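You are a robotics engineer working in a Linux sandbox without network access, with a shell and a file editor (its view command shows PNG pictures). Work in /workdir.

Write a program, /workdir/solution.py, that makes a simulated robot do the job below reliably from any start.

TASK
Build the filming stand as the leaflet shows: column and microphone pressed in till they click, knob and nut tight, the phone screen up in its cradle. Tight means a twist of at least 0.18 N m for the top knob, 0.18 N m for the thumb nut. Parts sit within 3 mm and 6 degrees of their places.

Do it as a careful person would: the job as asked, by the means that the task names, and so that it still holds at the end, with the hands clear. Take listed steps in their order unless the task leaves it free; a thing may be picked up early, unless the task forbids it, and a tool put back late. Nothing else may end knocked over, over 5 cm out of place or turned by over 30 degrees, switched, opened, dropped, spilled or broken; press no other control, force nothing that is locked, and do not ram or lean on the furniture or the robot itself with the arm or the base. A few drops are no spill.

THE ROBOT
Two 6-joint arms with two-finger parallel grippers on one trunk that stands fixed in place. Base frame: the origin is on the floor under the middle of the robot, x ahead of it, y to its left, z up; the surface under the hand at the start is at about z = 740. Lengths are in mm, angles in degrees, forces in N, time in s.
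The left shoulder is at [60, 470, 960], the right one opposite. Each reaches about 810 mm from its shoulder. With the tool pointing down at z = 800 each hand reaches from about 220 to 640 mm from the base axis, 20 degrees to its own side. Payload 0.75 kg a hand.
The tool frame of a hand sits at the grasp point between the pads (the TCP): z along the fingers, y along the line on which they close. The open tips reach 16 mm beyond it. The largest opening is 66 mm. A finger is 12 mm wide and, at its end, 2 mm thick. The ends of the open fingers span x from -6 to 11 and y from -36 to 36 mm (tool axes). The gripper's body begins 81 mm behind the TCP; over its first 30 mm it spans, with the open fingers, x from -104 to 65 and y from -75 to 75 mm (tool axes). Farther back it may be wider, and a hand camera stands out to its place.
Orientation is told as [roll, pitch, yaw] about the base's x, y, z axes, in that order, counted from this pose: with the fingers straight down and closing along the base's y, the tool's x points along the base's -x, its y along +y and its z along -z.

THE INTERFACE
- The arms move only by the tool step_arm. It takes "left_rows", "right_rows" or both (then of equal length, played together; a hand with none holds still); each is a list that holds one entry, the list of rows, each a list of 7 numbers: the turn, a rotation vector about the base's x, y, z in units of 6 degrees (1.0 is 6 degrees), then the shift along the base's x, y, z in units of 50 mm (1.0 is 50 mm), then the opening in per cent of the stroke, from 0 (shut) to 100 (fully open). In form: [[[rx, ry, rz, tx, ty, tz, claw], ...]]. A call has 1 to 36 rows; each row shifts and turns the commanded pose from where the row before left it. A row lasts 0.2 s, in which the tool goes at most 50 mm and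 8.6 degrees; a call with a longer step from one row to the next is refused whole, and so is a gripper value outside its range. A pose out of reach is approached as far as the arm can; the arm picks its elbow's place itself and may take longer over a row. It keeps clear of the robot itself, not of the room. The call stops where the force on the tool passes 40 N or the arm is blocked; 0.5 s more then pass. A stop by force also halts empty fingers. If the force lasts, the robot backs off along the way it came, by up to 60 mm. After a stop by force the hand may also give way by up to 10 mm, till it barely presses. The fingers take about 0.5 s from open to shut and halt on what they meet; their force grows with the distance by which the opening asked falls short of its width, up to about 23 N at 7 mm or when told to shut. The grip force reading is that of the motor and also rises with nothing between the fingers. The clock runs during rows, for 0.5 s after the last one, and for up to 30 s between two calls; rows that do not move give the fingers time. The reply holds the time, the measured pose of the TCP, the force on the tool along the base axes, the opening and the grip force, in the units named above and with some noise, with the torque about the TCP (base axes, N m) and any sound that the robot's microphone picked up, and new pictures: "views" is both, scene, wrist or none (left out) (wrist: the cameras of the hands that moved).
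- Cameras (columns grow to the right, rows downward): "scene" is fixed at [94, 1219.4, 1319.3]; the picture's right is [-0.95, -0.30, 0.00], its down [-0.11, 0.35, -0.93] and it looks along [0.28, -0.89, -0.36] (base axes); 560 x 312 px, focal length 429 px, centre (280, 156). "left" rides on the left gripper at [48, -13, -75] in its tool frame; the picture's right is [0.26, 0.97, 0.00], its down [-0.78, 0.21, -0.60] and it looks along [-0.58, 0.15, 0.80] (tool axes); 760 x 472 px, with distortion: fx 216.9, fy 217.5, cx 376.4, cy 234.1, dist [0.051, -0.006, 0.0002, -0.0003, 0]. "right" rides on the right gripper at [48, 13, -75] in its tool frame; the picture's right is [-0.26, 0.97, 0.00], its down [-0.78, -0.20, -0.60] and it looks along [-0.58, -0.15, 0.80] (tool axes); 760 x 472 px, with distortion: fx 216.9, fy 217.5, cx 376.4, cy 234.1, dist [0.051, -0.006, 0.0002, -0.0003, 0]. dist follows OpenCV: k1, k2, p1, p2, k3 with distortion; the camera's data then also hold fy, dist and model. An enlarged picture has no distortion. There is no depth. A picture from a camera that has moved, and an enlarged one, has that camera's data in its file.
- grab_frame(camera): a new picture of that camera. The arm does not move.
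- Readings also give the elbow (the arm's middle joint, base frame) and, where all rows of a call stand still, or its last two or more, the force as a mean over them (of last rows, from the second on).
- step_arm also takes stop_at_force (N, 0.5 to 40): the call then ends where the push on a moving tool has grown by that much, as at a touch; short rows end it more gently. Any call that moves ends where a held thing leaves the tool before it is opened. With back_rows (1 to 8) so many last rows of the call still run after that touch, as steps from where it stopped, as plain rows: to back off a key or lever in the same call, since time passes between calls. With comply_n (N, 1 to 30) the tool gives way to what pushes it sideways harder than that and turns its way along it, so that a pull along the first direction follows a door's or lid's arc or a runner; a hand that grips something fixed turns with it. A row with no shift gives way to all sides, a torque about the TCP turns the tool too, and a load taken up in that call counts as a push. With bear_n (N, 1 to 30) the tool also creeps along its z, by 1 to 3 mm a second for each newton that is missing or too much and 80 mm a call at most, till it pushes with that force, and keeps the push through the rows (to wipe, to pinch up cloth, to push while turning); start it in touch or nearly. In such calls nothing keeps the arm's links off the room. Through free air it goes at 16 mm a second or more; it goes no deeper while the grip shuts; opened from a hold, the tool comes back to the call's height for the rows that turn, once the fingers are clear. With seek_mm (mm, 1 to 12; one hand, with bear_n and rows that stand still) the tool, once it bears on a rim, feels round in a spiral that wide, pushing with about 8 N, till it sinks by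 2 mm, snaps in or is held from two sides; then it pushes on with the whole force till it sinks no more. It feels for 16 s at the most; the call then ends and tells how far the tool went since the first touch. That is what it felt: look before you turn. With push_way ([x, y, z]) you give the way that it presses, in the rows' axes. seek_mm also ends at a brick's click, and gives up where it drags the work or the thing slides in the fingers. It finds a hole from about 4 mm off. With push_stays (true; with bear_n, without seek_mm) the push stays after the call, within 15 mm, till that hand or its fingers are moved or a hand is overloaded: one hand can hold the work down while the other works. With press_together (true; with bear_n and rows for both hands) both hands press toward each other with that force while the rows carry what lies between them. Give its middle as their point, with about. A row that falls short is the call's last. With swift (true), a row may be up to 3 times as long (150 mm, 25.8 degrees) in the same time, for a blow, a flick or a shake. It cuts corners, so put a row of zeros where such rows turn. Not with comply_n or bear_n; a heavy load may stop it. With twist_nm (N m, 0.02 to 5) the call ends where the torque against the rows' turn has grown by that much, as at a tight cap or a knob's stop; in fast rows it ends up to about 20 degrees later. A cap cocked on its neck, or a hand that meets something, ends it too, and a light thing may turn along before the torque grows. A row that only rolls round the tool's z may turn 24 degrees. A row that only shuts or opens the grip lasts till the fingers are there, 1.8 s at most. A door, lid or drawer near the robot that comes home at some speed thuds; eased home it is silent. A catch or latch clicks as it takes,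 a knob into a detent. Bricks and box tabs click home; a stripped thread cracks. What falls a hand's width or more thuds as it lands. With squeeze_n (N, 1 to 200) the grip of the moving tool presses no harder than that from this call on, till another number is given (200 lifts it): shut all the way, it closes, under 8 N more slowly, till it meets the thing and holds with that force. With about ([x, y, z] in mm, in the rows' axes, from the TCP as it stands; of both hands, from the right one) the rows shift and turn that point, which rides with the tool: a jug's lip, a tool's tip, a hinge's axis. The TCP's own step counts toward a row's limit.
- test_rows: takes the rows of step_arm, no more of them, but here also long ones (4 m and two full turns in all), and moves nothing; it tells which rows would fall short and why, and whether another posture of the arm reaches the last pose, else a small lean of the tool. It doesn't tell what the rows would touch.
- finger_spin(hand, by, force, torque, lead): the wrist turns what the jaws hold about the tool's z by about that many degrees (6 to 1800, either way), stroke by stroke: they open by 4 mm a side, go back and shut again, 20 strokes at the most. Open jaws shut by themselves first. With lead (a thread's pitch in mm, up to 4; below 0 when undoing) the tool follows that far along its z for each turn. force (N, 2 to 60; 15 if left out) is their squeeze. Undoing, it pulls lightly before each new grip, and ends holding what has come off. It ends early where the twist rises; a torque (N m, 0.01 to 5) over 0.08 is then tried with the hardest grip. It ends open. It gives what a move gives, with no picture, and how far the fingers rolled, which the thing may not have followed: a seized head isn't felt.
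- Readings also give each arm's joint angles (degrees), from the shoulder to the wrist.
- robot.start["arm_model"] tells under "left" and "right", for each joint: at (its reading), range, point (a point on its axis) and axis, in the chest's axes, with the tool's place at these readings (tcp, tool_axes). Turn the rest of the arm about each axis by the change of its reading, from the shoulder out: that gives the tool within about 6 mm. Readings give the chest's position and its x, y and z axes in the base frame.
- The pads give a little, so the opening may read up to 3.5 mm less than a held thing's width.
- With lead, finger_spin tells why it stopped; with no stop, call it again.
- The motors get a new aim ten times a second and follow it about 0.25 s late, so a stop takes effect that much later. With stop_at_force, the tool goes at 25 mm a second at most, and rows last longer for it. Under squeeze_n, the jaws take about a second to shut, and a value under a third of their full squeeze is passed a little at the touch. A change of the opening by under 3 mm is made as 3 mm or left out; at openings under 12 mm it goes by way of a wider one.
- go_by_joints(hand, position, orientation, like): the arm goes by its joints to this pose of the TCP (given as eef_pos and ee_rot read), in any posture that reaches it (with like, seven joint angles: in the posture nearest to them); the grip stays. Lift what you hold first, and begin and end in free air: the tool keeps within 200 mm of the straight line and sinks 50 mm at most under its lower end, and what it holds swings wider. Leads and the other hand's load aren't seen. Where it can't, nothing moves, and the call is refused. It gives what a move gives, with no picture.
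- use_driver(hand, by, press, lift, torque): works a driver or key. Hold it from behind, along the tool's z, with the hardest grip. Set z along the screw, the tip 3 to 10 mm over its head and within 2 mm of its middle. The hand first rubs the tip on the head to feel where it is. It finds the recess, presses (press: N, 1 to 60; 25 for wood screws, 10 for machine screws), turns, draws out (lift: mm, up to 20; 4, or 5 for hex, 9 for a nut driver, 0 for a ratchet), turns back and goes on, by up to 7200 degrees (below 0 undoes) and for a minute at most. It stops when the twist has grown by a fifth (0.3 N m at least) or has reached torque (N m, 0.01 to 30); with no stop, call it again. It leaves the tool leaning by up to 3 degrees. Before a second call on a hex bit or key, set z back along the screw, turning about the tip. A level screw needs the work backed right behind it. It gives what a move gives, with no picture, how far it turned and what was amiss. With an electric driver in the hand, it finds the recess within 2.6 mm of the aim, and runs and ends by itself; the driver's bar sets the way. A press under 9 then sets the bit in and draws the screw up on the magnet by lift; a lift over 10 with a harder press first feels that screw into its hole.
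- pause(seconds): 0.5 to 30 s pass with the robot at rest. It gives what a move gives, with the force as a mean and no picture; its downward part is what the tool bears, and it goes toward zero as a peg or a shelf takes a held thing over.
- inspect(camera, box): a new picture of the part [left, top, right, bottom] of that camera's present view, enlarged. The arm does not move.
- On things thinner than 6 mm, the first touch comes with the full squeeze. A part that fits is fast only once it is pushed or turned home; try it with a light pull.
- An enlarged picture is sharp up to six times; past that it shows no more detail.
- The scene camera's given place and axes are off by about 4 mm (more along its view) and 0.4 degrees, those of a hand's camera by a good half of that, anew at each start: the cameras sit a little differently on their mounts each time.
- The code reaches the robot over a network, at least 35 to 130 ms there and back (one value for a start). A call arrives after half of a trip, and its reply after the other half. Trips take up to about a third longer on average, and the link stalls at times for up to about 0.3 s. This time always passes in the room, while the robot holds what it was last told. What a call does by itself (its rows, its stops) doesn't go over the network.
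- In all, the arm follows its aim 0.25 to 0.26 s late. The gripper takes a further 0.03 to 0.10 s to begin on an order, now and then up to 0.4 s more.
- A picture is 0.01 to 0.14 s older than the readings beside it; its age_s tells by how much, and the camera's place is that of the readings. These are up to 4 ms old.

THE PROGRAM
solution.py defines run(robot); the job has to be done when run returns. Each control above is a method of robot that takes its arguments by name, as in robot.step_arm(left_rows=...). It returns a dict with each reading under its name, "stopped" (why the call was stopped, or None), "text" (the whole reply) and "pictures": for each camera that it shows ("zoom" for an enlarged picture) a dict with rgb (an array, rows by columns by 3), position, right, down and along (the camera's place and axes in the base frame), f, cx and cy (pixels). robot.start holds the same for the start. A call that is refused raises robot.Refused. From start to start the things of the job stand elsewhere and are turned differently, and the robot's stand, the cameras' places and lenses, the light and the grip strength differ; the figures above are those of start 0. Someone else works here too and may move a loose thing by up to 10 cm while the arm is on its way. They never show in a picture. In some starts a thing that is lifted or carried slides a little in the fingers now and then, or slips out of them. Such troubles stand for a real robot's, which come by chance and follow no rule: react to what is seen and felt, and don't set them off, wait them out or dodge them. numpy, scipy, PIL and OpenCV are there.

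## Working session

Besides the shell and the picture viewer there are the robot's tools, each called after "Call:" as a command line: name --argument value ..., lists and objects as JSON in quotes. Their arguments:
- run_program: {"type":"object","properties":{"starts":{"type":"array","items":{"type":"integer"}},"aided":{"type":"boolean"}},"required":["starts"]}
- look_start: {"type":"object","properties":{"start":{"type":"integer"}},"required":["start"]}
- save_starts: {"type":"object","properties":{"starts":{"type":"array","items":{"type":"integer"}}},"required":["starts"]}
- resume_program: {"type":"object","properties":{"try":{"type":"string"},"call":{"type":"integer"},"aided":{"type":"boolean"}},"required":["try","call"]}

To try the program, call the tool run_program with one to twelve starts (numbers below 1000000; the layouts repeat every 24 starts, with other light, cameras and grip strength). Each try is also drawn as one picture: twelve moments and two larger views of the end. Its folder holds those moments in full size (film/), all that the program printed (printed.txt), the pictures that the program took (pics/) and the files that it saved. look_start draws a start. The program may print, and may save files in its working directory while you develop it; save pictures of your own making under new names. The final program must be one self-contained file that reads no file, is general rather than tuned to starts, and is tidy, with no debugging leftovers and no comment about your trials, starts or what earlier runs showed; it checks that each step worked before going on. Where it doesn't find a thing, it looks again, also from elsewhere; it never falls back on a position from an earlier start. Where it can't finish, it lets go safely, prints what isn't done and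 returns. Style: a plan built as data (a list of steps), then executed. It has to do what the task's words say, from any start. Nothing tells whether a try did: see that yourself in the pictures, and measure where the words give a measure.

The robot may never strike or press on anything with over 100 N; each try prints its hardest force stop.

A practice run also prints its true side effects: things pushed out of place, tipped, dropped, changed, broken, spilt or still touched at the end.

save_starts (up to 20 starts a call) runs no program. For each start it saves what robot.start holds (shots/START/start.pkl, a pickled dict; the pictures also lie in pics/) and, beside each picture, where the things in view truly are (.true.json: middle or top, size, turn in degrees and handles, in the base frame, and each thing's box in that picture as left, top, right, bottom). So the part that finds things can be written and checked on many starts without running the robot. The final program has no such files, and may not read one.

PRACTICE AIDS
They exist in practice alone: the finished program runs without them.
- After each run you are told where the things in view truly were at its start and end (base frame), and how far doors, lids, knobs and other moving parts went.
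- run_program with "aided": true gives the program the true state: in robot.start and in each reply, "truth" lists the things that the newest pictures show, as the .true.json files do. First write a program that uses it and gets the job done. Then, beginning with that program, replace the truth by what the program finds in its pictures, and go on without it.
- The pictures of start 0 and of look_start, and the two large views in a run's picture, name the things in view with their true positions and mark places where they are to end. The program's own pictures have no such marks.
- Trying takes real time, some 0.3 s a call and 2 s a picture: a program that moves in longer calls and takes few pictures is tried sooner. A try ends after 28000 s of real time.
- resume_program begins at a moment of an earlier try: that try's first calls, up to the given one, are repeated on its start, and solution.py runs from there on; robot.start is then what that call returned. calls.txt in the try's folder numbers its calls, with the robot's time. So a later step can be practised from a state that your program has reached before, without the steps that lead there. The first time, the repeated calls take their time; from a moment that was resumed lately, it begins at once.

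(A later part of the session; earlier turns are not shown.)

Call:
run_program --starts '[4]'

```text
start 4: the program ran to its end; ended at 105 s after 69 calls; force stops 0; side effects: none; picture: runs/018_start4/film.png
truly, at the start (base frame, mm): short spacer middle [334.0, 139.0, 773.0], turned 156.0 degrees; long spacer middle [443.0, 343.0, 783.0], turned -41.0 degrees; lamp yoke middle [585.0, 303.0, 754.0], turned 57.0 degrees; spot lamp middle [584.0, -289.0, 769.0], turned 24.0 degrees; spot lamp middle [534.0, -433.0, 769.0], turned 117.0 degrees; camera boom middle [453.0, 205.0, 774.0], turned 0.0 degrees; thick washer middle [514.0, -342.0, 750.0], turned -3.0 degrees; counterweight middle [518.0, -203.0, 752.0], turned 8.0 degrees; counterweight middle [512.0, -290.0, 752.0], turned -93.0 degrees; phone cradle middle [331.0, 285.0, 753.0], turned 104.0 degrees; phone middle [375.0, -245.0, 762.0], turned -90.0 degrees; square column middle [598.0, -371.0, 758.0], turned -36.0 degrees; top knob middle [452.0, -377.0, 758.0], turned -141.0 degrees; thumb nut middle [448.0, -208.0, 754.0], turned -92.0 degrees; microphone middle [281.0, -398.0, 750.0], turned 18.0 degrees; stand base middle [450.0, -45.0, 767.0], turned -90.0 degrees
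truly, at the end (base frame, mm): short spacer middle [334.0, 139.0, 773.0], turned 156.0 degrees; long spacer middle [443.0, 343.0, 783.0], turned -41.0 degrees; lamp yoke middle [585.0, 303.0, 754.0], turned 57.0 degrees; spot lamp middle [584.0, -289.0, 769.0], turned 24.0 degrees; spot lamp middle [534.0, -433.0, 769.0], turned 117.0 degrees; camera boom middle [453.0, 205.0, 774.0], turned 0.0 degrees; thick washer middle [514.0, -342.0, 750.0], turned -3.0 degrees; counterweight middle [518.0, -203.0, 752.0], turned 8.0 degrees; counterweight middle [512.0, -290.0, 752.0], turned -93.0 degrees; phone cradle middle [331.0, 285.0, 753.0], turned 104.0 degrees; phone middle [375.0, -245.0, 762.0], turned -90.0 degrees; square column middle [598.0, -371.0, 758.0], turned -36.0 degrees; top knob middle [452.0, -377.0, 758.0], turned -141.0 degrees; thumb nut middle [448.0, -208.0, 754.0], turned -92.0 degrees; microphone middle [281.0, -398.0, 750.0], turned 18.0 degrees; stand base middle [450.0, -45.0, 767.0], turned -90.0 degrees
                              ~~~~~~~~^^^^^^^^^
  File "solution.py", line 1939, in g
    r=f(*a,**k); note(name,*show(r,*a,**k)); return r
  File "solution.py", line 967, in settle
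    raise Trouble(f"the {self.side} arm can't reach that far")
<run_path>.Trouble: the right arm can't reach that far
```

```bash
cd /workdir; cat $(ls -d runs/* | tail -1)/log.txt | cut -c1-250 | head -50
```

```text
   5    12 settle [-0.64  0.6  -1.1 ]
   5    12 level [  21.33   40.71   94.98   98.27   68.09 -135.1 ] [[-0.04 -1.13 -0.15  0.1   0.2   0.01]
 [ 0.16  0.82  0.34  0.37  0.15  0.3 ]]
  19    34 slow mean [-0.32  0.05 -0.66  0.25  0.03  0.08  0.05 -0.03  0.16  0.1  -0.15 -0.11] 
       sd [0.51 0.63 1.35 0.16 0.09 0.13 0.08 0.14 0.09 0.09 0.11 0.15] 3.19
  33    55 fast mean [-0.13 -1.11 -1.03  0.29 -0.05  0.02 -0.12  0.04  0.18  0.02  0.06 -0.2 ] 
       sd [0.61 0.66 1.02 0.11 0.13 0.19 0.1  0.2  0.23 0.21 0.12 0.34] 2.99
  47    76 vfast mean [-1.46 -0.43 -0.21  0.2   0.05  0.08  0.03 -0.21  0.48  0.15 -0.04 -0.29] 
       sd [0.69 0.84 0.88 0.08 0.05 0.11 0.12 0.11 0.12 0.12 0.1  0.16] 3.01
  68   100 joints mean [-1.12 -0.73 -1.05  0.45 -0.11  0.08 -0.03 -0.07  0.28 -0.1  -0.01 -0.03] 
       sd [0.31 0.41 0.44 0.17 0.2  0.19 0.06 0.06 0.11 0.16 0.16 0.15] 3.44
  69   105 TROUBLE the right arm can't reach that far
Traceback (most recent call last):
  File "solution.py", line 1950, in run
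    try: _run(Spy(robot))
         ~~~~^^^^^^^^^^^^
  File "solution.py", line 1961, in _run
    q0=a.joints(T); a.follow(np.linspace(a.q,q0,18)[1:]); a.settle(T,.01,3); note(name,a.q,a.lag.T)
                                                          ~~~~~~~~^^^^^^^^^
  File "solution.py", line 1939, in g
    r=f(*a,**k); note(name,*show(r,*a,**k)); return r
  File "solution.py", line 967, in settle
    raise Trouble(f"the {self.side} arm can't reach that far")
<run_path>.Trouble: the right arm can't reach that far
  69   105 real 46.96
```

View /workdir/runs/017_start4/fits/004.jpg

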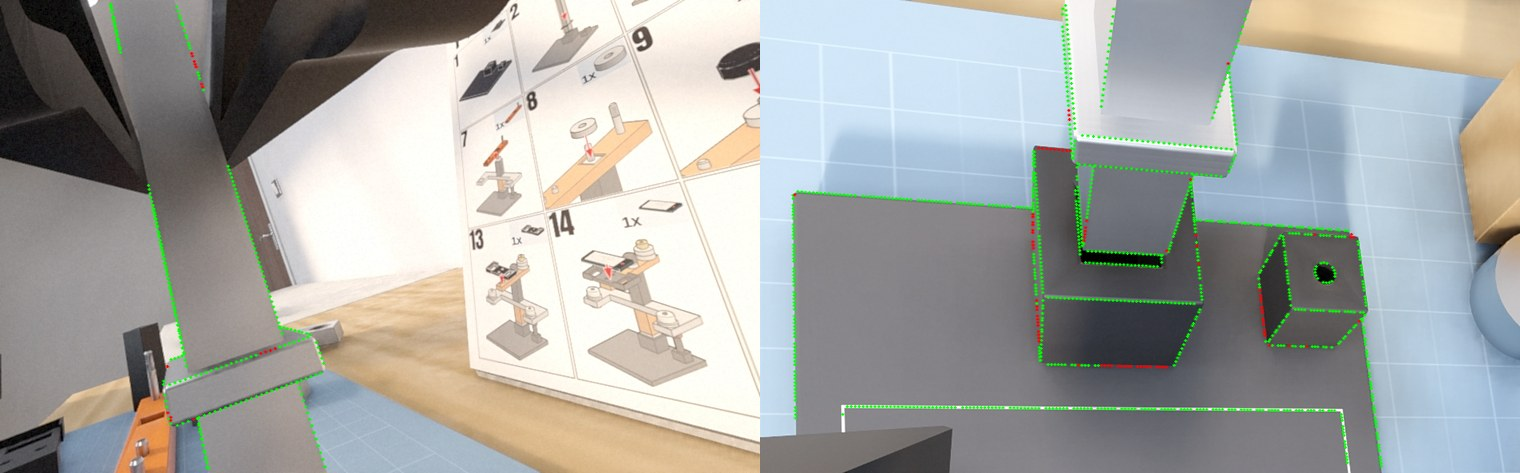

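```bash
cd /workdir && wc -l src/*.py dev/*.py && cat build.sh && cat src/a_geom.py src/b_parts.py
```

```text
   290 src/a_geom.py
   167 src/b_parts.py
   203 src/c_vision.py
    51 src/d_kin.py
   262 src/e_arm.py
    78 src/f_mat.py
   141 src/g_room.py
   169 src/h_search.py
   209 src/i_grasp.py
   257 src/j_skills.py
    39 src/k_plan.py
    10 dev/a3.py
    30 dev/ba1.py
    67 dev/ba2.py
    33 dev/c2.py
    16 dev/cal1.py
    25 dev/common.py
    15 dev/e1.py
    21 dev/e2.py
    20 dev/e3.py
     9 dev/err1.py
    34 dev/err2.py
    13 dev/f1.py
    23 dev/g1.py
     9 dev/g2.py
    11 dev/g3.py
    64 dev/hook.py
     8 dev/hook_rec.py
    14 dev/kp.py
    20 dev/leaf.py
    11 dev/lf.py
    56 dev/lib0.py
    86 dev/lib1.py
     5 dev/lim.py
    14 dev/m1.py
    16 dev/o2.py
    27 dev/ortho.py
    27 dev/p1.py
    14 dev/plat.py
    20 dev/prep.py
    68 dev/pshapes.py
    23 dev/s1.py
    14 dev/sheet.py
     8 dev/snaps.py
    15 dev/tab.py
    41 dev/x1.py
    32 dev/x2.py
    16 dev/x3.py
    19 dev/x4.py
  2820 total
#!/bin/bash
# usage: build.sh [extra files]
cd /workdir; python3 - "$@" <<'PY'
import sys,glob
open('solution.py','w').write('\n\n'.join(open(f).read().rstrip('\n')+'\n' for f in sorted(glob.glob('src/*.py'))+sys.argv[1:]))
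PY
python3 -m py_compile solution.py && wc -l solution.py
from contextlib import suppress
from dataclasses import dataclass
from functools import cache, cached_property

import cv2
import numpy as np
from scipy.optimize import minimize
from scipy.spatial import ConvexHull, cKDTree
from scipy.spatial.transform import Rotation

# ---------------------------------------------------------------------------
# Poses: 4x4 matrices, millimetres and degrees
# ---------------------------------------------------------------------------
X, Y, Z = np.eye(3)
DOWN = np.diag([-1.0, 1.0, -1.0, 1.0])


def unit(v):
    return np.asarray(v, float) / (np.linalg.norm(v, axis=-1, keepdims=True) + 1e-12)


def norm(v):
    return float(np.linalg.norm(v))


def turn(vector):
    """Rotation matrix of a rotation vector in degrees."""
    return cv2.Rodrigues(np.radians(np.asarray(vector, float)))[0]


def turn_of(T):
    return np.degrees(Rotation.from_matrix(T[..., :3, :3]).as_rotvec())


def pose(p=(0, 0, 0), R=None):
    T = np.eye(4)
    T[:3, 3] = p
    if R is not None:
        T[:3, :3] = R[:3, :3]
    return T


def spin(axis, angles):
    """Poses turned about axis 0, 1 or 2 by one angle or by each of many."""
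    i, j = (axis + 1) % 3, (axis + 2) % 3
    T = np.zeros(np.shape(angles) + (4, 4))
    T[..., axis, axis] = T[..., 3, 3] = 1
    T[..., i, i] = T[..., j, j] = np.cos(np.radians(angles))
    T[..., j, i] = np.sin(np.radians(angles))
    T[..., i, j] = -T[..., j, i]
    return T


def inv(T):
    result = T.copy()
    result[..., :3, :3] = np.swapaxes(T[..., :3, :3], -1, -2)
    result[..., :3, 3] = -(T[..., :3, :3] * T[..., :3, 3:]).sum(-2)
    return result


def apply(T, points):
    """One point or many, carried by one pose or by each of many."""
    points = np.asarray(points, float)
    place = T[..., :3, 3] if points.ndim == 1 else T[..., None, :3, 3]
    return points @ np.swapaxes(T[..., :3, :3], -1, -2) + place


def shifted(T, by):
    result = T + np.zeros(np.shape(by)[:-1] + (4, 4))
    result[..., :3, 3] += by
    return result


def nudged(T, step):
    """T shifted by step[:3] and turned about its own origin by step[3:] (outer axes)."""
    return pose(T[:3, 3] + step[:3], turn(step[3:]) @ T[:3, :3])


def gap(A, B):
    """The step that nudges A into B."""
    return np.concatenate([B[..., :3, 3] - A[..., :3, 3], turn_of(B @ inv(A))], -1)


def between(A, B, count):
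    """So many poses on the straight way from A to B, B included."""
    step = gap(A, B)
    return np.array([nudged(A, step * (i + 1) / count) for i in range(count)])


def yaw_of(T):
    return float(np.degrees(np.arctan2(T[1, 0] - T[0, 1], T[0, 0] + T[1, 1])))


def tilt_of(T):
    return float(np.degrees(np.arccos(np.clip(T[2, 2], -1, 1))))


def wrap(angle, period=360.0):
    return (angle + period / 2) % period - period / 2


def aimed(azimuth, tilt):
    """The tool leaning from straight down toward an azimuth, its camera underneath."""
    return spin(2, azimuth) @ spin(1, -np.asarray(tilt, float)) @ DOWN


# ---------------------------------------------------------------------------
# Shapes: convex solids (for hiding and collision) and the edges a camera sees
# ---------------------------------------------------------------------------
STEP, LINE = 0, 1


def rect(x0, x1, y0, y1, z):
    return [(x0, y0, z), (x1, y0, z), (x1, y1, z), (x0, y1, z)]


def square(width, z, x=0.0, y=0.0):
    return rect(x - width / 2, x + width / 2, y - width / 2, y + width / 2, z)


def circle(radius, z, x=0.0, y=0.0, n=24):
    a = np.arange(n) * 2 * np.pi / n
    return np.stack([x + radius * np.cos(a), y + radius * np.sin(a), np.full(n, float(z))], 1)


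class Shape:
    def __init__(self, spacing=1.0, halo=-0.35, berth=0.0):
        """spacing: of its edge points; halo: how much more than itself it hides; berth: the room it is given."""
        self.spacing, self.halo, self.berth = spacing, halo, berth
        self.corners, self.limbs = [], []
        self.points, self.tangents, self.kinds = np.zeros((0, 3)), np.zeros((0, 3)), np.zeros(0, int)

    def count(self, length):
        return max(2, int(length / self.spacing))

    def _edges(self, points, tangents, kind):
        self.points = np.vstack([self.points, points])
        self.tangents = np.vstack([self.tangents, np.broadcast_to(tangents, points.shape)])
        self.kinds = np.append(self.kinds, np.full(len(points), kind))

    def line(self, a, b, kind=STEP):
        a, b = np.array(a, float), np.array(b, float)
        length = norm(b - a)
        margin = min(0.25, 1.2 / length)
        self._edges(a + np.linspace(margin, 1 - margin, self.count(length))[:, None] * (b - a), unit(b - a), kind)
        return self

    def loop(self, corners, kind=STEP):
        for a, b in zip(corners, list(corners[1:]) + [corners[0]]):
            self.line(a, b, kind)
        return self

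    def ring(self, radius, z, x=0.0, y=0.0):
        rim = circle(1, 0, n=max(20, self.count(6.3 * radius)))
        self._edges(rim * radius + (x, y, z), np.cross(Z, rim), STEP)
        return self

    def solid(self, corners):
        self.corners.append(np.array(corners, float))
        return self

    def prism(self, bottom, top, foot=True):
        self.solid(list(bottom) + list(top)).loop(top)
        for a, b in zip(bottom, top):
            self.line(a, b)
        return self.loop(bottom) if foot else self

    def box(self, x0, x1, y0, y1, z0, z1, foot=True):
        return self.prism(rect(x0, x1, y0, y1, z0), rect(x0, x1, y0, y1, z1), foot)

    def post(self, width, z0, z1, x=0.0, y=0.0, foot=True):
        return self.prism(square(width, z0, x, y), square(width, z1, x, y), foot)

    def lathe(self, profile, rings=(), x=0.0, y=0.0):
        """A convex turned body; profile holds (radius, z), rings the entries that are sharp edges."""
        self.solid(np.vstack([circle(r, z, x, y, 12) for r, z in profile]))
        self.limbs += [(x, y, *a, *b) for a, b in zip(profile, profile[1:]) if abs(b[1] - a[1]) > 0.3]
        for i in rings:
            self.ring(*profile[i], x, y)
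        return self

    def rod(self, radius, z0, z1, x=0.0, y=0.0, rings=(0, 1)):
        return self.lathe([(radius, z0), (radius, z1)], rings, x, y)

    @cached_property
    def planes(self):
        """For each solid: its faces (n, d with n.x + d < 0 inside), its middle and its half size."""
        result = []
        for corners in self.corners:
            low, high = corners.min(0), corners.max(0)
            box = np.hstack([np.vstack([np.eye(3), -np.eye(3)]), np.concatenate([-high, low])[:, None]])
            faces = np.unique(np.round(np.vstack([ConvexHull(corners).equations, box]), 4) + 0.0, axis=0)
            result.append((faces, (low + high) / 2, (high - low) / 2))
        return result

    @cached_property
    def hull(self):
        corners = np.vstack(self.corners)
        return corners[ConvexHull(corners).vertices]

    @cached_property
    def middle(self):
        return (self.hull.min(0) + self.hull.max(0)) / 2

    @cached_property
    def radius(self):
        return np.linalg.norm(self.hull - self.middle, axis=1).max()

    @cached_property
    def skin(self):
        """Points all over the surface, the corners and edges first."""
        spacing, edges, faces = np.clip(self.radius / 10, 3.5, 25), [], []
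        for corners in self.corners:
            for a, b, c in corners[ConvexHull(corners).simplices]:
                n = int(2 * max(norm(a - b), norm(b - c), norm(c - a)) / spacing) + 1
                i, j = np.nonzero(np.add.outer(np.arange(n + 1), np.arange(n + 1)) <= n)
                points = (np.outer(i, a) + np.outer(j, b) + np.outer(n - i - j, c)) / n
                edges.append(points[i * j * (n - i - j) == 0])
                faces.append(points)
        points = np.vstack(self.corners + edges + faces)
        tree, covered, kept = cKDTree(points), np.zeros(len(points), bool), []
        for i in range(len(points)):
            if not covered[i]:
                kept.append(i)
                covered[tree.query_ball_point(points[i], 0.9 * spacing)] = True
        return np.vstack([points[kept], self.hull])

    def outline(self, eye):
        """Edge points, tangents and kinds for an eye at this place in the shape's own frame."""
        points, tangents, kinds = [self.points], [self.tangents], [self.kinds]
        for x, y, r0, z0, r1, z1 in self.limbs:
            slope = (r1 - r0) / (z1 - z0)
            cosine = (r0 + slope * (eye[2] - z0)) / (np.hypot(eye[0] - x, eye[1] - y) + 1e-9)
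            if abs(cosine) >= 1:
                continue
            share = np.linspace(0.12, 0.88, self.count(1.5 * np.hypot(r1 - r0, z1 - z0)))[:, None]
            for side in (-1, 1):
                a = np.arctan2(eye[1] - y, eye[0] - x) + side * np.arccos(cosine)
                p0, p1 = (np.array([x + r * np.cos(a), y + r * np.sin(a), z]) for r, z in ((r0, z0), (r1, z1)))
                points.append(p0 + share * (p1 - p0))
                tangents.append(np.tile(unit(p1 - p0), (len(share), 1)))
                kinds.append(np.full(len(share), STEP))
        return np.vstack(points), np.vstack(tangents), np.concatenate(kinds)

    def hides(self, points, eye, grow):
        """Which of the points (own frame) lie behind or in a solid that is grown by so much."""
        hidden = np.zeros(len(points), bool)
        ray = eye - points
        square_length = (ray ** 2).sum(1)
        for faces, middle, half in self.planes:
            along = np.clip(((middle - points) * ray).sum(1) / square_length, 0, 1)
            miss = ((points + along[:, None] * ray - middle) ** 2).sum(1)
            near = np.flatnonzero((miss < (norm(half) + max(grow, 0)) ** 2) & ~hidden)
            if len(near):
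                height = points[near] @ faces[:, :3].T + faces[:, 3] - grow
                rate = ray[near] @ faces[:, :3].T + 1e-9
                cross = -height / rate
                enter = np.where(rate < 0, cross, 0).max(1)
                leave = np.where(rate > 0, cross, 1).min(1)
                hidden[near] = np.maximum(enter, 0) < np.minimum(leave, 1)
        return hidden

    def distance(self, points, cap):
        """About how far each point (own frame) lies outside the solids, cap at the most."""
        result = np.full(points.shape[:-1], float(cap))
        for faces, middle, half in self.planes:
            offset = np.abs(points - middle) - half
            near = (offset[..., 0] < cap) & (offset[..., 1] < cap) & (offset[..., 2] < cap)
            if near.any():
                result[near] = np.minimum(result[near], (faces[:, :3] @ points[near].T + faces[:, 3:]).max(0))
        return result


def clearance(movers, obstacles, cap):
    """How near shapes come to the obstacles (cap at the most); movers holds each shape with its many poses."""
    result = np.full(len(movers[0][1]), float(cap))
    middles = np.array([apply(poses, shape.middle) for shape, poses in movers])
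    sizes = np.array([shape.radius + shape.berth for shape, _ in movers])[:, None]
    for body in obstacles:
        back, other = inv(body.world), body.shape
        bounds = other.distance(apply(back, middles), 400) - sizes - other.berth
        for (shape, poses), bound in zip(movers, bounds):
            near, berth = bound < result, shape.berth + other.berth
            if near.any():
                if shape.radius < other.radius:
                    distance = other.distance(apply(back @ poses[near], shape.skin), cap + berth)
                else:
                    distance = shape.distance(apply(inv(back @ poses[near]), other.skin), cap + berth)
                result[near] = np.minimum(result[near], distance.min(1) - berth)
    return result
# ---------------------------------------------------------------------------
# The things of the job. The world frame lies in the middle of the mat's top, x away from the robot.
# A part's frame is upright and unturned when the part is built in; its origin is under its (main) hole.
# ---------------------------------------------------------------------------
MAT_HALF = np.array([150.0, 400.0])
MAT_HEIGHT, TABLE_LEVEL = 746.0, -6.0
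COLUMN_AT, MIC_AT = np.array([55.1, 0.0]), np.array([55.1, -61.9])
LAMP_HOLE, BOOM_STUD, CRADLE_AT = np.array([-53.7, 95.8]), 55.2, -89.8


def mat_shape(grid):
    shape = Shape(2.0).loop(rect(-149.8, 149.8, -399.8, 399.8, 0))
    for x in range(-130, 131, 20) if grid else ():
        shape.line((x, -380, 0), (x, 380, 0), LINE)
    for y in range(-380, 381, 20) if grid else ():
        shape.line((-130, y, 0), (130, y, 0), LINE)
    return shape


def base_shape():
    return (Shape().post(169, 0, 11.7, foot=False).loop(rect(-76.1, 22.1, -72.9, 72.9, 11.8), LINE)
            .post(39.4, 11.7, 41.6, *COLUMN_AT).loop(square(20.3, 41.6, *COLUMN_AT))
            .post(23.5, 11.7, 29.6, *MIC_AT).ring(3.1, 29.6, *MIC_AT))


def column_shape():
    return (Shape().post(20.1, 0, 27.6).post(29.5, 27.6, 33.4).post(20.1, 33.4, 193.2, foot=False)
            .prism(square(20.1, 193.2), square(16, 195.4), foot=False)
            .lathe([(3.86, 195.4), (3.86, 216.6), (3.0, 217.7)], [2]))


def mic_shape():
    return (Shape().rod(2.9, 0, 13.8, rings=[0]).rod(6.85, 13.8, 43.6, rings=[0])
            .lathe([(7.2, 43.6), (11.3, 47.9), (11.3, 65.5), (8.2, 70.6), (2.5, 73.8)], [0]))


def spacer_shape(height):
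    return Shape().post(29.6, 0, height - 0.4).loop(square(20.6, height - 0.4))


def yoke_shape():
    shape = Shape().solid(rect(-17, 17, -76, 76, 0) + rect(-17, 17, -76, 76, 15.6)).loop(square(20.2, 15.6))
    corners = [(17, -116.9), (17, 116.9), (-74.9, 116.9), (-74.9, 75.1), (-17, 75.1), (-17, -75.1), (-74.9, -75.1),
               (-74.9, -116.9)]
    for z in (0.1, 15.6):
        shape.loop([(x, y, z) for x, y in corners])
    for x, y in corners:
        shape.line((x, y, 0), (x, y, 15.6))
    for side in (-1, 1):
        arm = (-74.9, 17, side * 75.1, side * 116.9)
        shape.solid(rect(*arm, 0) + rect(*arm, 15.6)).ring(14.8, 15.6, LAMP_HOLE[0], side * LAMP_HOLE[1])
    return shape


def boom_shape():
    shape = Shape().box(-114.6, 75, -15.8, 15.8, 0.1, 15.6).loop(square(20.2, 15.6))
    shape.lathe([(3.86, 15.6), (3.86, 55), (3.0, 56)], [0, 2], BOOM_STUD)
    for x in (CRADLE_AT - 14, CRADLE_AT + 14):
        shape.rod(3.8, 15.6, 21.5, x, rings=[0])
    return shape


def disc_shape(radius, height, hole):
    return Shape().rod(radius, 0, height).ring(hole, height)


def knob_shape():
    return Shape().lathe([(15.7, 0.3), (15.7, 17.1), (12.6, 21.0), (7, 23.1), (1, 23.8)], [0, 1])


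def nut_shape():
    return Shape().rod(8.7, 0, 3.6, rings=[0]).rod(12.75, 3.6, 15.9).ring(4.1, 15.9)


def lamp_shape():
    return (Shape().rod(14.5, 0, 23.7, rings=[0]).rod(20, 23.7, 28.9)
            .lathe([(17, 28.9), (17, 43.6), (14.8, 45.9)]).ring(4.9, 46.2))


def cradle_shape():
    shape = Shape().solid(rect(-28.7, 28.7, -60, 60, 0) + rect(-28.7, 28.7, -60, 60, 7.8))
    wall = [(-31.5, 31), (-31.5, 62.4), (31.5, 62.4), (31.5, 31), (28.8, 31), (28.8, 59.8), (-28.8, 59.8), (-28.8, 31)]
    for side in (-1, 1):
        for z in (0.1, 7.8):
            shape.line((side * 28.7, -31, z), (side * 28.7, 31, z))
        shape.ring(4.2, 7.8, side * 14).loop(rect(-20, 20, side * 31, side * 52.5, 7.8))
        shape.loop([(x, side * y, 14.7) for x, y in wall])
        for x, y in wall[:4]:
            shape.line((x, side * y, 0), (x, side * y, 14.7))
        for (x0, y0), (x1, y1) in zip(wall[:3], wall[1:4]):
            shape.line((x0, side * y0, 0.1), (x1, side * y1, 0.1))
        for x0, x1, y0 in ((-31.5, -28.8, 31), (28.8, 31.5, 31), (-31.5, 31.5, 59.8)):
            shape.solid(rect(x0, x1, side * y0, side * 62.4, 0) + rect(x0, x1, side * y0, side * 62.4, 14.7))
    return shape


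def phone_shape():
    shape = Shape().box(-27.6, 27.6, -58.5, 58.5, 0.6, 8.4).ring(4.2, 8.7, 0, -49.5)
    return shape.line((-26, -40.2, 8.7), (26, -40.2, 8.7)).line((-26, 52.7, 8.7), (26, 52.7, 8.7))


def slab(x0, x1, y0, y1, z0, z1, **options):
    return Shape(**options).solid(rect(x0, x1, y0, y1, z0) + rect(x0, x1, y0, y1, z1))


SHAPES = {
    "base": base_shape(), "column": column_shape(), "microphone": mic_shape(),
    "short spacer": spacer_shape(55), "long spacer": spacer_shape(75), "yoke": yoke_shape(), "boom": boom_shape(),
    "washer": disc_shape(15, 9, 4.25), "weight": disc_shape(21, 11.9, 4.1), "knob": knob_shape(), "nut": nut_shape(),
    "lamp": lamp_shape(), "cradle": cradle_shape(), "phone": phone_shape(),
    "column rest": Shape().post(44, 0, 32).loop(square(21.4, 32)),
    "microphone rest": Shape().post(26, 0, 18).ring(3.5, 18),
}


# The gripper in its tool frame. A finger's frame lies on its gripping face; side is +1 or -1 along y.
def finger_shape(side):
    tip = [(-1.3, 0, 15.8), (8.5, 0, 15.8), (-1.3, 2.5, 15.8), (8.5, 2.5, 15.8)]
    knee = [(-19, 4.5, -38), (18.5, 4.5, -38), (-19, 16, -38), (18.5, 22, -38)]
    heel = [(-25, 6, -54), (26, 6, -48), (26, 24, -48), (26, 6, -56), (26, 24, -56), (-22, 20, -54)]
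    root = [(x, y, -79) for x in (-21, 21) for y in (7, 27)]
    shape = Shape(halo=1.8)
    for corners in (tip + knee, knee + heel + root):
        shape.solid([(x, side * y, z) for x, y, z in corners])
    return shape


def palm_shape(side):
    shape = Shape(halo=2.0, berth=4)
    for x0, x1, y0, y1, z0, z1 in ((-22, 22, -75, 75, -104, -79), (20, 34, -35, 35, -104, -79),
                                   (-39, 22, -23, 23, -215, -104), (-66, -38, -15, 15, -136, -104)):
        shape.solid(rect(x0, x1, y0, y1, z0) + rect(x0, x1, y0, y1, z1))
    shape.solid([(x, y, z) for x, z in ((-108, -116), (-99, -88), (-58, -108), (-69, -139)) for y in (-23, 23)])
    return shape.solid([(x, side * y, z) for x, z in ((44, -84), (54, -70), (67, -80), (58, -94), (34, -92))
                        for y in (4, 26)])


FOREARM_SHAPE = slab(-30, 320, -28, 28, -26, 26, halo=2.0, berth=12)
UPPER_ARM_SHAPE = slab(-25, 85, -35, 35, 0, 330, halo=2.0, berth=12)

# What the arms keep clear of: the table, the room that the leaflet may take, and the robot's own stand (its frame)
TABLE_SHAPE = slab(-190, 600, -700, 700, -60, TABLE_LEVEL).solid(
    rect(-150, 150, -400, 400, -60) + rect(-150, 150, -400, 400, 0))
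LEAFLET_SHAPE = Shape().solid(rect(168, 420, -260, 410, 0) + rect(292, 420, -260, 410, 275))
STAND_SHAPE = slab(-300, 175, -620, 620, 600, 833).rod(95, 833, 910, 60, 470).rod(95, 833, 910, 60, -470)
UNSEEN_SHAPE = slab(-200, 250, -480, 480, 0, 230)

# A part's paints from its foot up (each reaches to that height), the turn about its z that changes nothing,
# and the ways in which it can rest (tilts about its x and y), the usual one first
KINDS = {
    "base": ({"dark": 99}, 360, [(0, 0)]),
    "yoke": ({"pale": 99}, 360, [(0, 0), (180, 0)]),
    "boom": ({"orange": 15.7, "pale": 99}, 360, [(0, 0), (90, 0), (-90, 0)]),
    "cradle": ({"dark": 99}, 180, [(0, 0), (180, 0)]),
    "phone": ({"pale": 99}, 360, [(0, 0)]),
    "column rest": ({"wood": 99}, 90, [(0, 0)]),
    "column": ({"pale": 999}, 90, [(0, 91.7)]),
    "lamp": ({"dark": 23.7, "pale": 99}, 0, [(0, 0), (0, 77), (0, 101), (0, 180)]),
    "long spacer": ({"dark": 99}, 90, [(0, 0), (0, 90)]),
    "short spacer": ({"orange": 99}, 90, [(0, 0), (0, 90)]),
    "microphone rest": ({"wood": 99}, 90, [(0, 0)]),
    "microphone": ({"pale": 13.8, "dark": 43.6, "red": 99}, 0, [(0, 83)]),
    "weight": ({"pale": 99}, 0, [(0, 0), (0, 90)]),
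    "knob": ({"dark": 99}, 0, [(0, 0), (0, 90), (0, 170)]),
    "washer": ({"pale": 99}, 0, [(0, 0), (0, 90)]),
    "nut": ({"brass": 99}, 0, [(0, 0), (0, 180), (0, 90)]),
}
```

```bash
cd /workdir && cat src/c_vision.py src/d_kin.py
```

```text
# ---------------------------------------------------------------------------
# Vision: shapes are fitted to the edges in one or more pictures
# ---------------------------------------------------------------------------
class Body:
    """A rigid thing with a pose T in its parent's frame (the base frame if it has none)."""

    def __init__(self, name, shape, T=None, parent=None):
        self.name, self.shape, self.parent = name, shape, parent
        self.T, self.doubt = np.eye(4) if T is None else T, None

    @property
    def world(self):
        return self.T if self.parent is None else self.parent.world @ self.T

    @property
    def place(self):
        return self.world[:3, 3]

    def chain(self):
        return [self] + (self.parent.chain() if self.parent else [])

    def attach(self, parent):
        self.T = self.world if parent is None else inv(parent.world) @ self.world
        self.parent = parent


def hidden_from(eye, points, bodies):
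    result = np.zeros(len(points), bool)
    for body in bodies:
        if body.shape.corners and not result.all():
            back = inv(body.world)
            result[~result] = body.shape.hides(apply(back, points[~result]), apply(back, eye), body.shape.halo)
    return result


class View:
    """A picture, taken by a camera body whose axes are right, down and along."""

    def __init__(self, picture, camera):
        self.camera, self.rgb = camera, picture["rgb"]
        self.f = np.array([picture["f"], picture.get("fy", picture["f"])], float)
        self.centre = np.array([picture["cx"], picture["cy"]], float)
        self.k = np.array(picture.get("dist", np.zeros(5)), float)
        self.size = np.array(self.rgb.shape[1::-1])
        self.blinders, self.paints, self._levels = [], None, {}

    def level(self, blur):
        if blur not in self._levels:
            self._levels[blur] = cv2.GaussianBlur(np.log(self.rgb.astype(np.float32) + 25), (0, 0), 0.7 * blur)
        return self._levels[blur]

    def pixels(self, local):
        """Pixels of points in the camera's frame; those far outside the field go off the picture."""
        flat = local[..., :2] / np.maximum(local[..., 2:], 1e-3)
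        r2 = np.minimum((flat ** 2).sum(-1, keepdims=True), 5.0)
        return flat * (1 + self.k[0] * r2 + self.k[1] * r2 ** 2) * self.f + self.centre

    def project(self, points):
        return self.pixels(apply(inv(self.camera.world), points))

    def rays(self, uv):
        flat = cv2.undistortPoints((uv - self.centre) / self.f, np.eye(3), self.k)[:, 0]
        return np.hstack([flat, np.ones((len(flat), 1))]) @ self.camera.world[:3, :3].T

    def ground(self, uv):
        """Where the pixels' rays meet the level of the mat."""
        rays, eye = self.rays(uv), self.camera.place
        return eye - rays * (eye[2] / np.minimum(rays[:, 2:], -0.02))

    def inside(self, uv, margin=2.0):
        return ((uv > margin) & (uv < self.size - 1 - margin)).all(-1)

    def sample(self, image, uv):
        uv = uv.astype(np.float32)
        return cv2.remap(image, uv[..., 0], uv[..., 1], cv2.INTER_LINEAR, borderMode=cv2.BORDER_REPLICATE)

    def hidden(self, points, bodies):
        return hidden_from(self.camera.place, points, bodies + self.blinders)

    def edges(self, body, hiders, spacing=4.0):
        """The body's edge points that should show: own-frame points, tangents, kinds."""
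        T = body.world
        points, tangents, kinds = body.shape.outline(apply(inv(T), self.camera.place))
        to_camera = inv(self.camera.world) @ T
        local = apply(to_camera, points)
        uv = self.pixels(local)
        pace = np.linalg.norm(self.pixels(local + 0.1 * tangents @ to_camera[:3, :3].T) - uv, axis=1) * 10
        keep = np.flatnonzero(self.inside(uv, 4) & (local[:, 2] > 15) & (pace * local[:, 2] > 0.2 * self.f[0]))
        travelled = np.floor(np.cumsum(pace[keep] * body.shape.spacing) / spacing)
        keep = keep[np.diff(travelled, prepend=-1) > 0]
        keep = keep[~self.hidden(apply(T, points[keep]), [body] + [b for b in hiders if b is not body])]
        return points[keep], tangents[keep], kinds[keep]

    def normals(self, body, points, tangents):
        to_camera = inv(self.camera.world) @ body.world
        local = apply(to_camera, points)
        uv = self.pixels(local)
        way = unit(self.pixels(local + 0.1 * tangents @ to_camera[:3, :3].T) - uv)
        return uv, np.stack([-way[:, 1], way[:, 0]], 1), local[:, 2]

    def response(self, uv, normal, kind, stride, reach):
        """How much of an edge (or a bright line) lies at each of 2 * reach + 1 strides along the normals."""
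        offsets = np.arange(-reach - 2, reach + 3)[None, :, None] * stride
        along = np.stack([normal[:, 1], -normal[:, 0]], 1)[:, None] * min(stride, 2.0)
        track = uv[:, None] + offsets * normal[:, None]
        image = self.level(2 ** int(max(0, np.round(np.log2(stride)))))
        profile = sum(self.sample(image, track + k * along) for k in (-2, -1, 0, 1, 2)) / 5
        if kind == LINE:
            grey = profile.mean(2)
            return 3 * np.maximum(np.minimum(grey[:, 2:-2] - grey[:, :-4], grey[:, 2:-2] - grey[:, 4:]), 0), profile
        change = profile[:, 3:-1] - profile[:, 1:-3]
        grey = change.mean(2, keepdims=True)
        return np.sqrt(grey[..., 0] ** 2 + 3 * ((change - grey) ** 2).mean(2)), profile


class Trace:
    """Where a view shows edges near those of a body as it is now believed to lie."""
    REACH, PEAKS = 9, 4

    def __init__(self, view, body, edges, kind, radius):
        self.view, self.body = view, body
        self.points, self.tangents = edges
        uv, self.normal, depth = view.normals(body, *edges)
        self.scale = view.f[0] / depth
        scale = np.median(self.scale)
        self.radius = radius * scale
        self.stride = max(0.8, self.radius / self.REACH, (0.45 if kind == LINE else 0.12) * scale)
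        response, _ = view.response(uv, self.normal, kind, self.stride, self.REACH)
        left, mid, right = response[:, :-2], response[:, 1:-1], response[:, 2:]
        strength = np.where((mid > left) & (mid >= right), mid, 0)
        best = np.argsort(-strength, axis=1)[:, :self.PEAKS]
        exact = best + 1 - self.REACH + np.take_along_axis(
            0.5 * (left - right) / np.minimum(left - 2 * mid + right, -1e-9), best, 1).clip(-0.5, 0.5)
        self.strength = np.take_along_axis(strength, best, 1)
        self.trust = self.strength ** 2 / (self.strength ** 2 + 0.04 ** 2)
        self.marks = (uv * self.normal).sum(1)[:, None] + exact * self.stride
        self.grain = np.hypot(0.4 * self.stride, 0.15 * self.scale)

    def misses(self):
        world = apply(self.body.world, self.points)
        uv = self.view.project(world)
        return world, uv, self.marks - (uv * self.normal).sum(1)[:, None]

    def matched(self):
        """For each point, whether a clear edge lies on it."""
        close = np.abs(self.misses()[2]) < 2 * self.grain[:, None]
        return (close & (self.strength > 0.03)).any(1)

    def equations(self, width, nodes):
        world, uv, miss = self.misses()
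        sigma = np.maximum(width * self.radius, self.grain)[:, None]
        likely = self.trust * (0.05 + np.minimum(self.strength, 0.3)) * np.exp(-0.5 * (miss / sigma) ** 2)
        share = likely / (likely.sum(1, keepdims=True) + 0.015)
        weight = share.sum(1)
        mean = (share * miss).sum(1) / (weight + 1e-9)
        slope = np.stack([((self.view.project(world + 0.01 * axis) - uv) * self.normal).sum(1) * 100
                          for axis in (X, Y, Z)], 1)
        J = np.zeros((len(world), 6 * len(nodes)))
        for sign, chain in ((1, self.body.chain()), (-1, self.view.camera.chain())):
            for i, node in enumerate(nodes):
                if node in chain:
                    axes = node.parent.world[:3, :3] if node.parent else np.eye(3)
                    J[:, 6 * i:6 * i + 3] += sign * slope @ axes
                    J[:, 6 * i + 3:6 * i + 6] += sign * np.radians(np.cross(world - node.place, slope)) @ axes
        return J, mean, weight / (6 * self.grain * sigma[:, 0])


def traces_of(views, bodies, hiders, radius):
    traces = []
    for view in views:
        for body in bodies:
            points, tangents, kinds = view.edges(body, hiders)
            for kind in (STEP, LINE):
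                chosen = kinds == kind
                if chosen.sum() >= 3:
                    traces.append(Trace(view, body, (points[chosen], tangents[chosen]), kind, radius))
    return traces


def fit(views, bodies, free, hiders, radii=(4, 2, 1), priors=None):
    """Moves the free bodies ({body: six standard deviations}) till the bodies' edges lie on the pictures' edges.

    radii: how far from where they are believed to be (mm) edges are sought, round by round.
    Returns for each body the share and the number of its points that found an edge; a free body's doubt becomes
    the covariance of its pose."""
    nodes = list(free)
    means = [(priors or {}).get(node, node.T).copy() for node in nodes]
    stiffness = 1 / np.concatenate([np.asarray(free[node], float) for node in nodes] or [[]]) ** 2
    traces = []
    for radius in radii:
        traces = traces_of(views, bodies, hiders, radius)
        for width in (0.5, 0.4, 0.3, 0.2, 0.15, 0.1) if nodes else ():
            H = np.diag(stiffness)
            g = stiffness * np.concatenate([gap(node.T, mean) for node, mean in zip(nodes, means)])
            for trace in traces:
                J, miss, weight = trace.equations(width, nodes)
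                H += J.T @ (J * weight[:, None])
                g += J.T @ (miss * weight)
            spread = np.linalg.inv(H)
            for i, (node, step) in enumerate(zip(nodes, (spread @ g).reshape(-1, 6))):
                node.T, node.doubt = nudged(node.T, step), spread[6 * i:6 * i + 6, 6 * i:6 * i + 6]
    found = {body: np.concatenate([t.matched() for t in traces if t.body is body] or [[]]) for body in bodies}
    return {body: (float(hits.mean()) if len(hits) else 0.0, int(hits.sum())) for body, hits in found.items()}
# ---------------------------------------------------------------------------
# Kinematics of one arm, from its shoulder: waist, shoulder, elbow, forearm roll, wrist pitch, wrist roll
# ---------------------------------------------------------------------------
UPPER_ARM, FOREARM, HAND = np.array([60.0, 0.0, 300.0]), 300.0, 199.7
JOINT_AXES, JOINT_OFFSETS = (2, 1, 1, 0, 1, 0), (0 * X, 0 * X, UPPER_ARM, 0 * X, FOREARM * X, 0 * X)
TOOL = pose(HAND * X, spin(1, 90))
JOINT_LOW = np.array([-120, -80, 26, -160, 14, -167])
JOINT_HIGH = np.array([120, 66, 168, 160, 108, 167])


def frames(q):
    """The frames of the six joints, then that of the tool, for one posture or many."""
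    angles = np.asarray(q, float) - (0, 0, 90, 0, 0, 0)
    T, result = np.eye(4), []
    for i, (axis, offset) in enumerate(zip(JOINT_AXES, JOINT_OFFSETS)):
        T = T @ shifted(spin(axis, angles[..., i]), offset)
        result.append(T)
    return result + [T @ TOOL]


def tool_pose(q):
    return frames(q)[-1]


def jacobian(q):
    """The tool's step (mm, degrees) for a degree of each joint."""
    *joints, tool = frames(q)
    axes = np.array([T[:3, axis] for T, axis in zip(joints, JOINT_AXES)])
    levers = tool[:3, 3] - np.array([T[:3, 3] for T in joints])
    return np.vstack([np.radians(np.cross(axes, levers)).T, axes.T])


def joints_for(T):
    """Joint angles that put the tool at T (NaN out of reach), elbow up and wrist bent forward."""
    wrist = T[..., :3, 3] - HAND * T[..., :3, 2]
    upper, span = norm(UPPER_ARM), np.linalg.norm(wrist, axis=-1)
    span = np.where((span > 60) & (span < upper + FOREARM), span, np.nan)
    rise = np.arcsin(wrist[..., 2] / span)
    lean = 90 - np.degrees(rise + np.arccos((upper ** 2 + span ** 2 - FOREARM ** 2) / (2 * upper * span)))
    droop = np.degrees(np.arccos((FOREARM ** 2 + span ** 2 - upper ** 2) / (2 * FOREARM * span)) - rise)
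    waist = np.degrees(np.arctan2(wrist[..., 1], wrist[..., 0]))
    shoulder = lean - np.degrees(np.arctan2(UPPER_ARM[0], UPPER_ARM[2]))
    W = spin(1, -droop) @ spin(2, -waist) @ T @ spin(1, -90)
    roll, pitch, twirl = np.degrees([np.arctan2(W[..., 1, 0], -W[..., 2, 0]), np.arccos(W[..., 0, 0].clip(-1, 1)),
                                     np.arctan2(W[..., 0, 1], W[..., 0, 2])])
    return np.stack([waist, shoulder, droop + 90 - shoulder, roll, pitch, twirl], -1)


def leeway(q):
    """How many degrees the joints keep from their limits (below 0 beyond them or out of reach)."""
    return np.nan_to_num(np.minimum(q - JOINT_LOW, JOINT_HIGH - q).min(-1), nan=-99.0)
```

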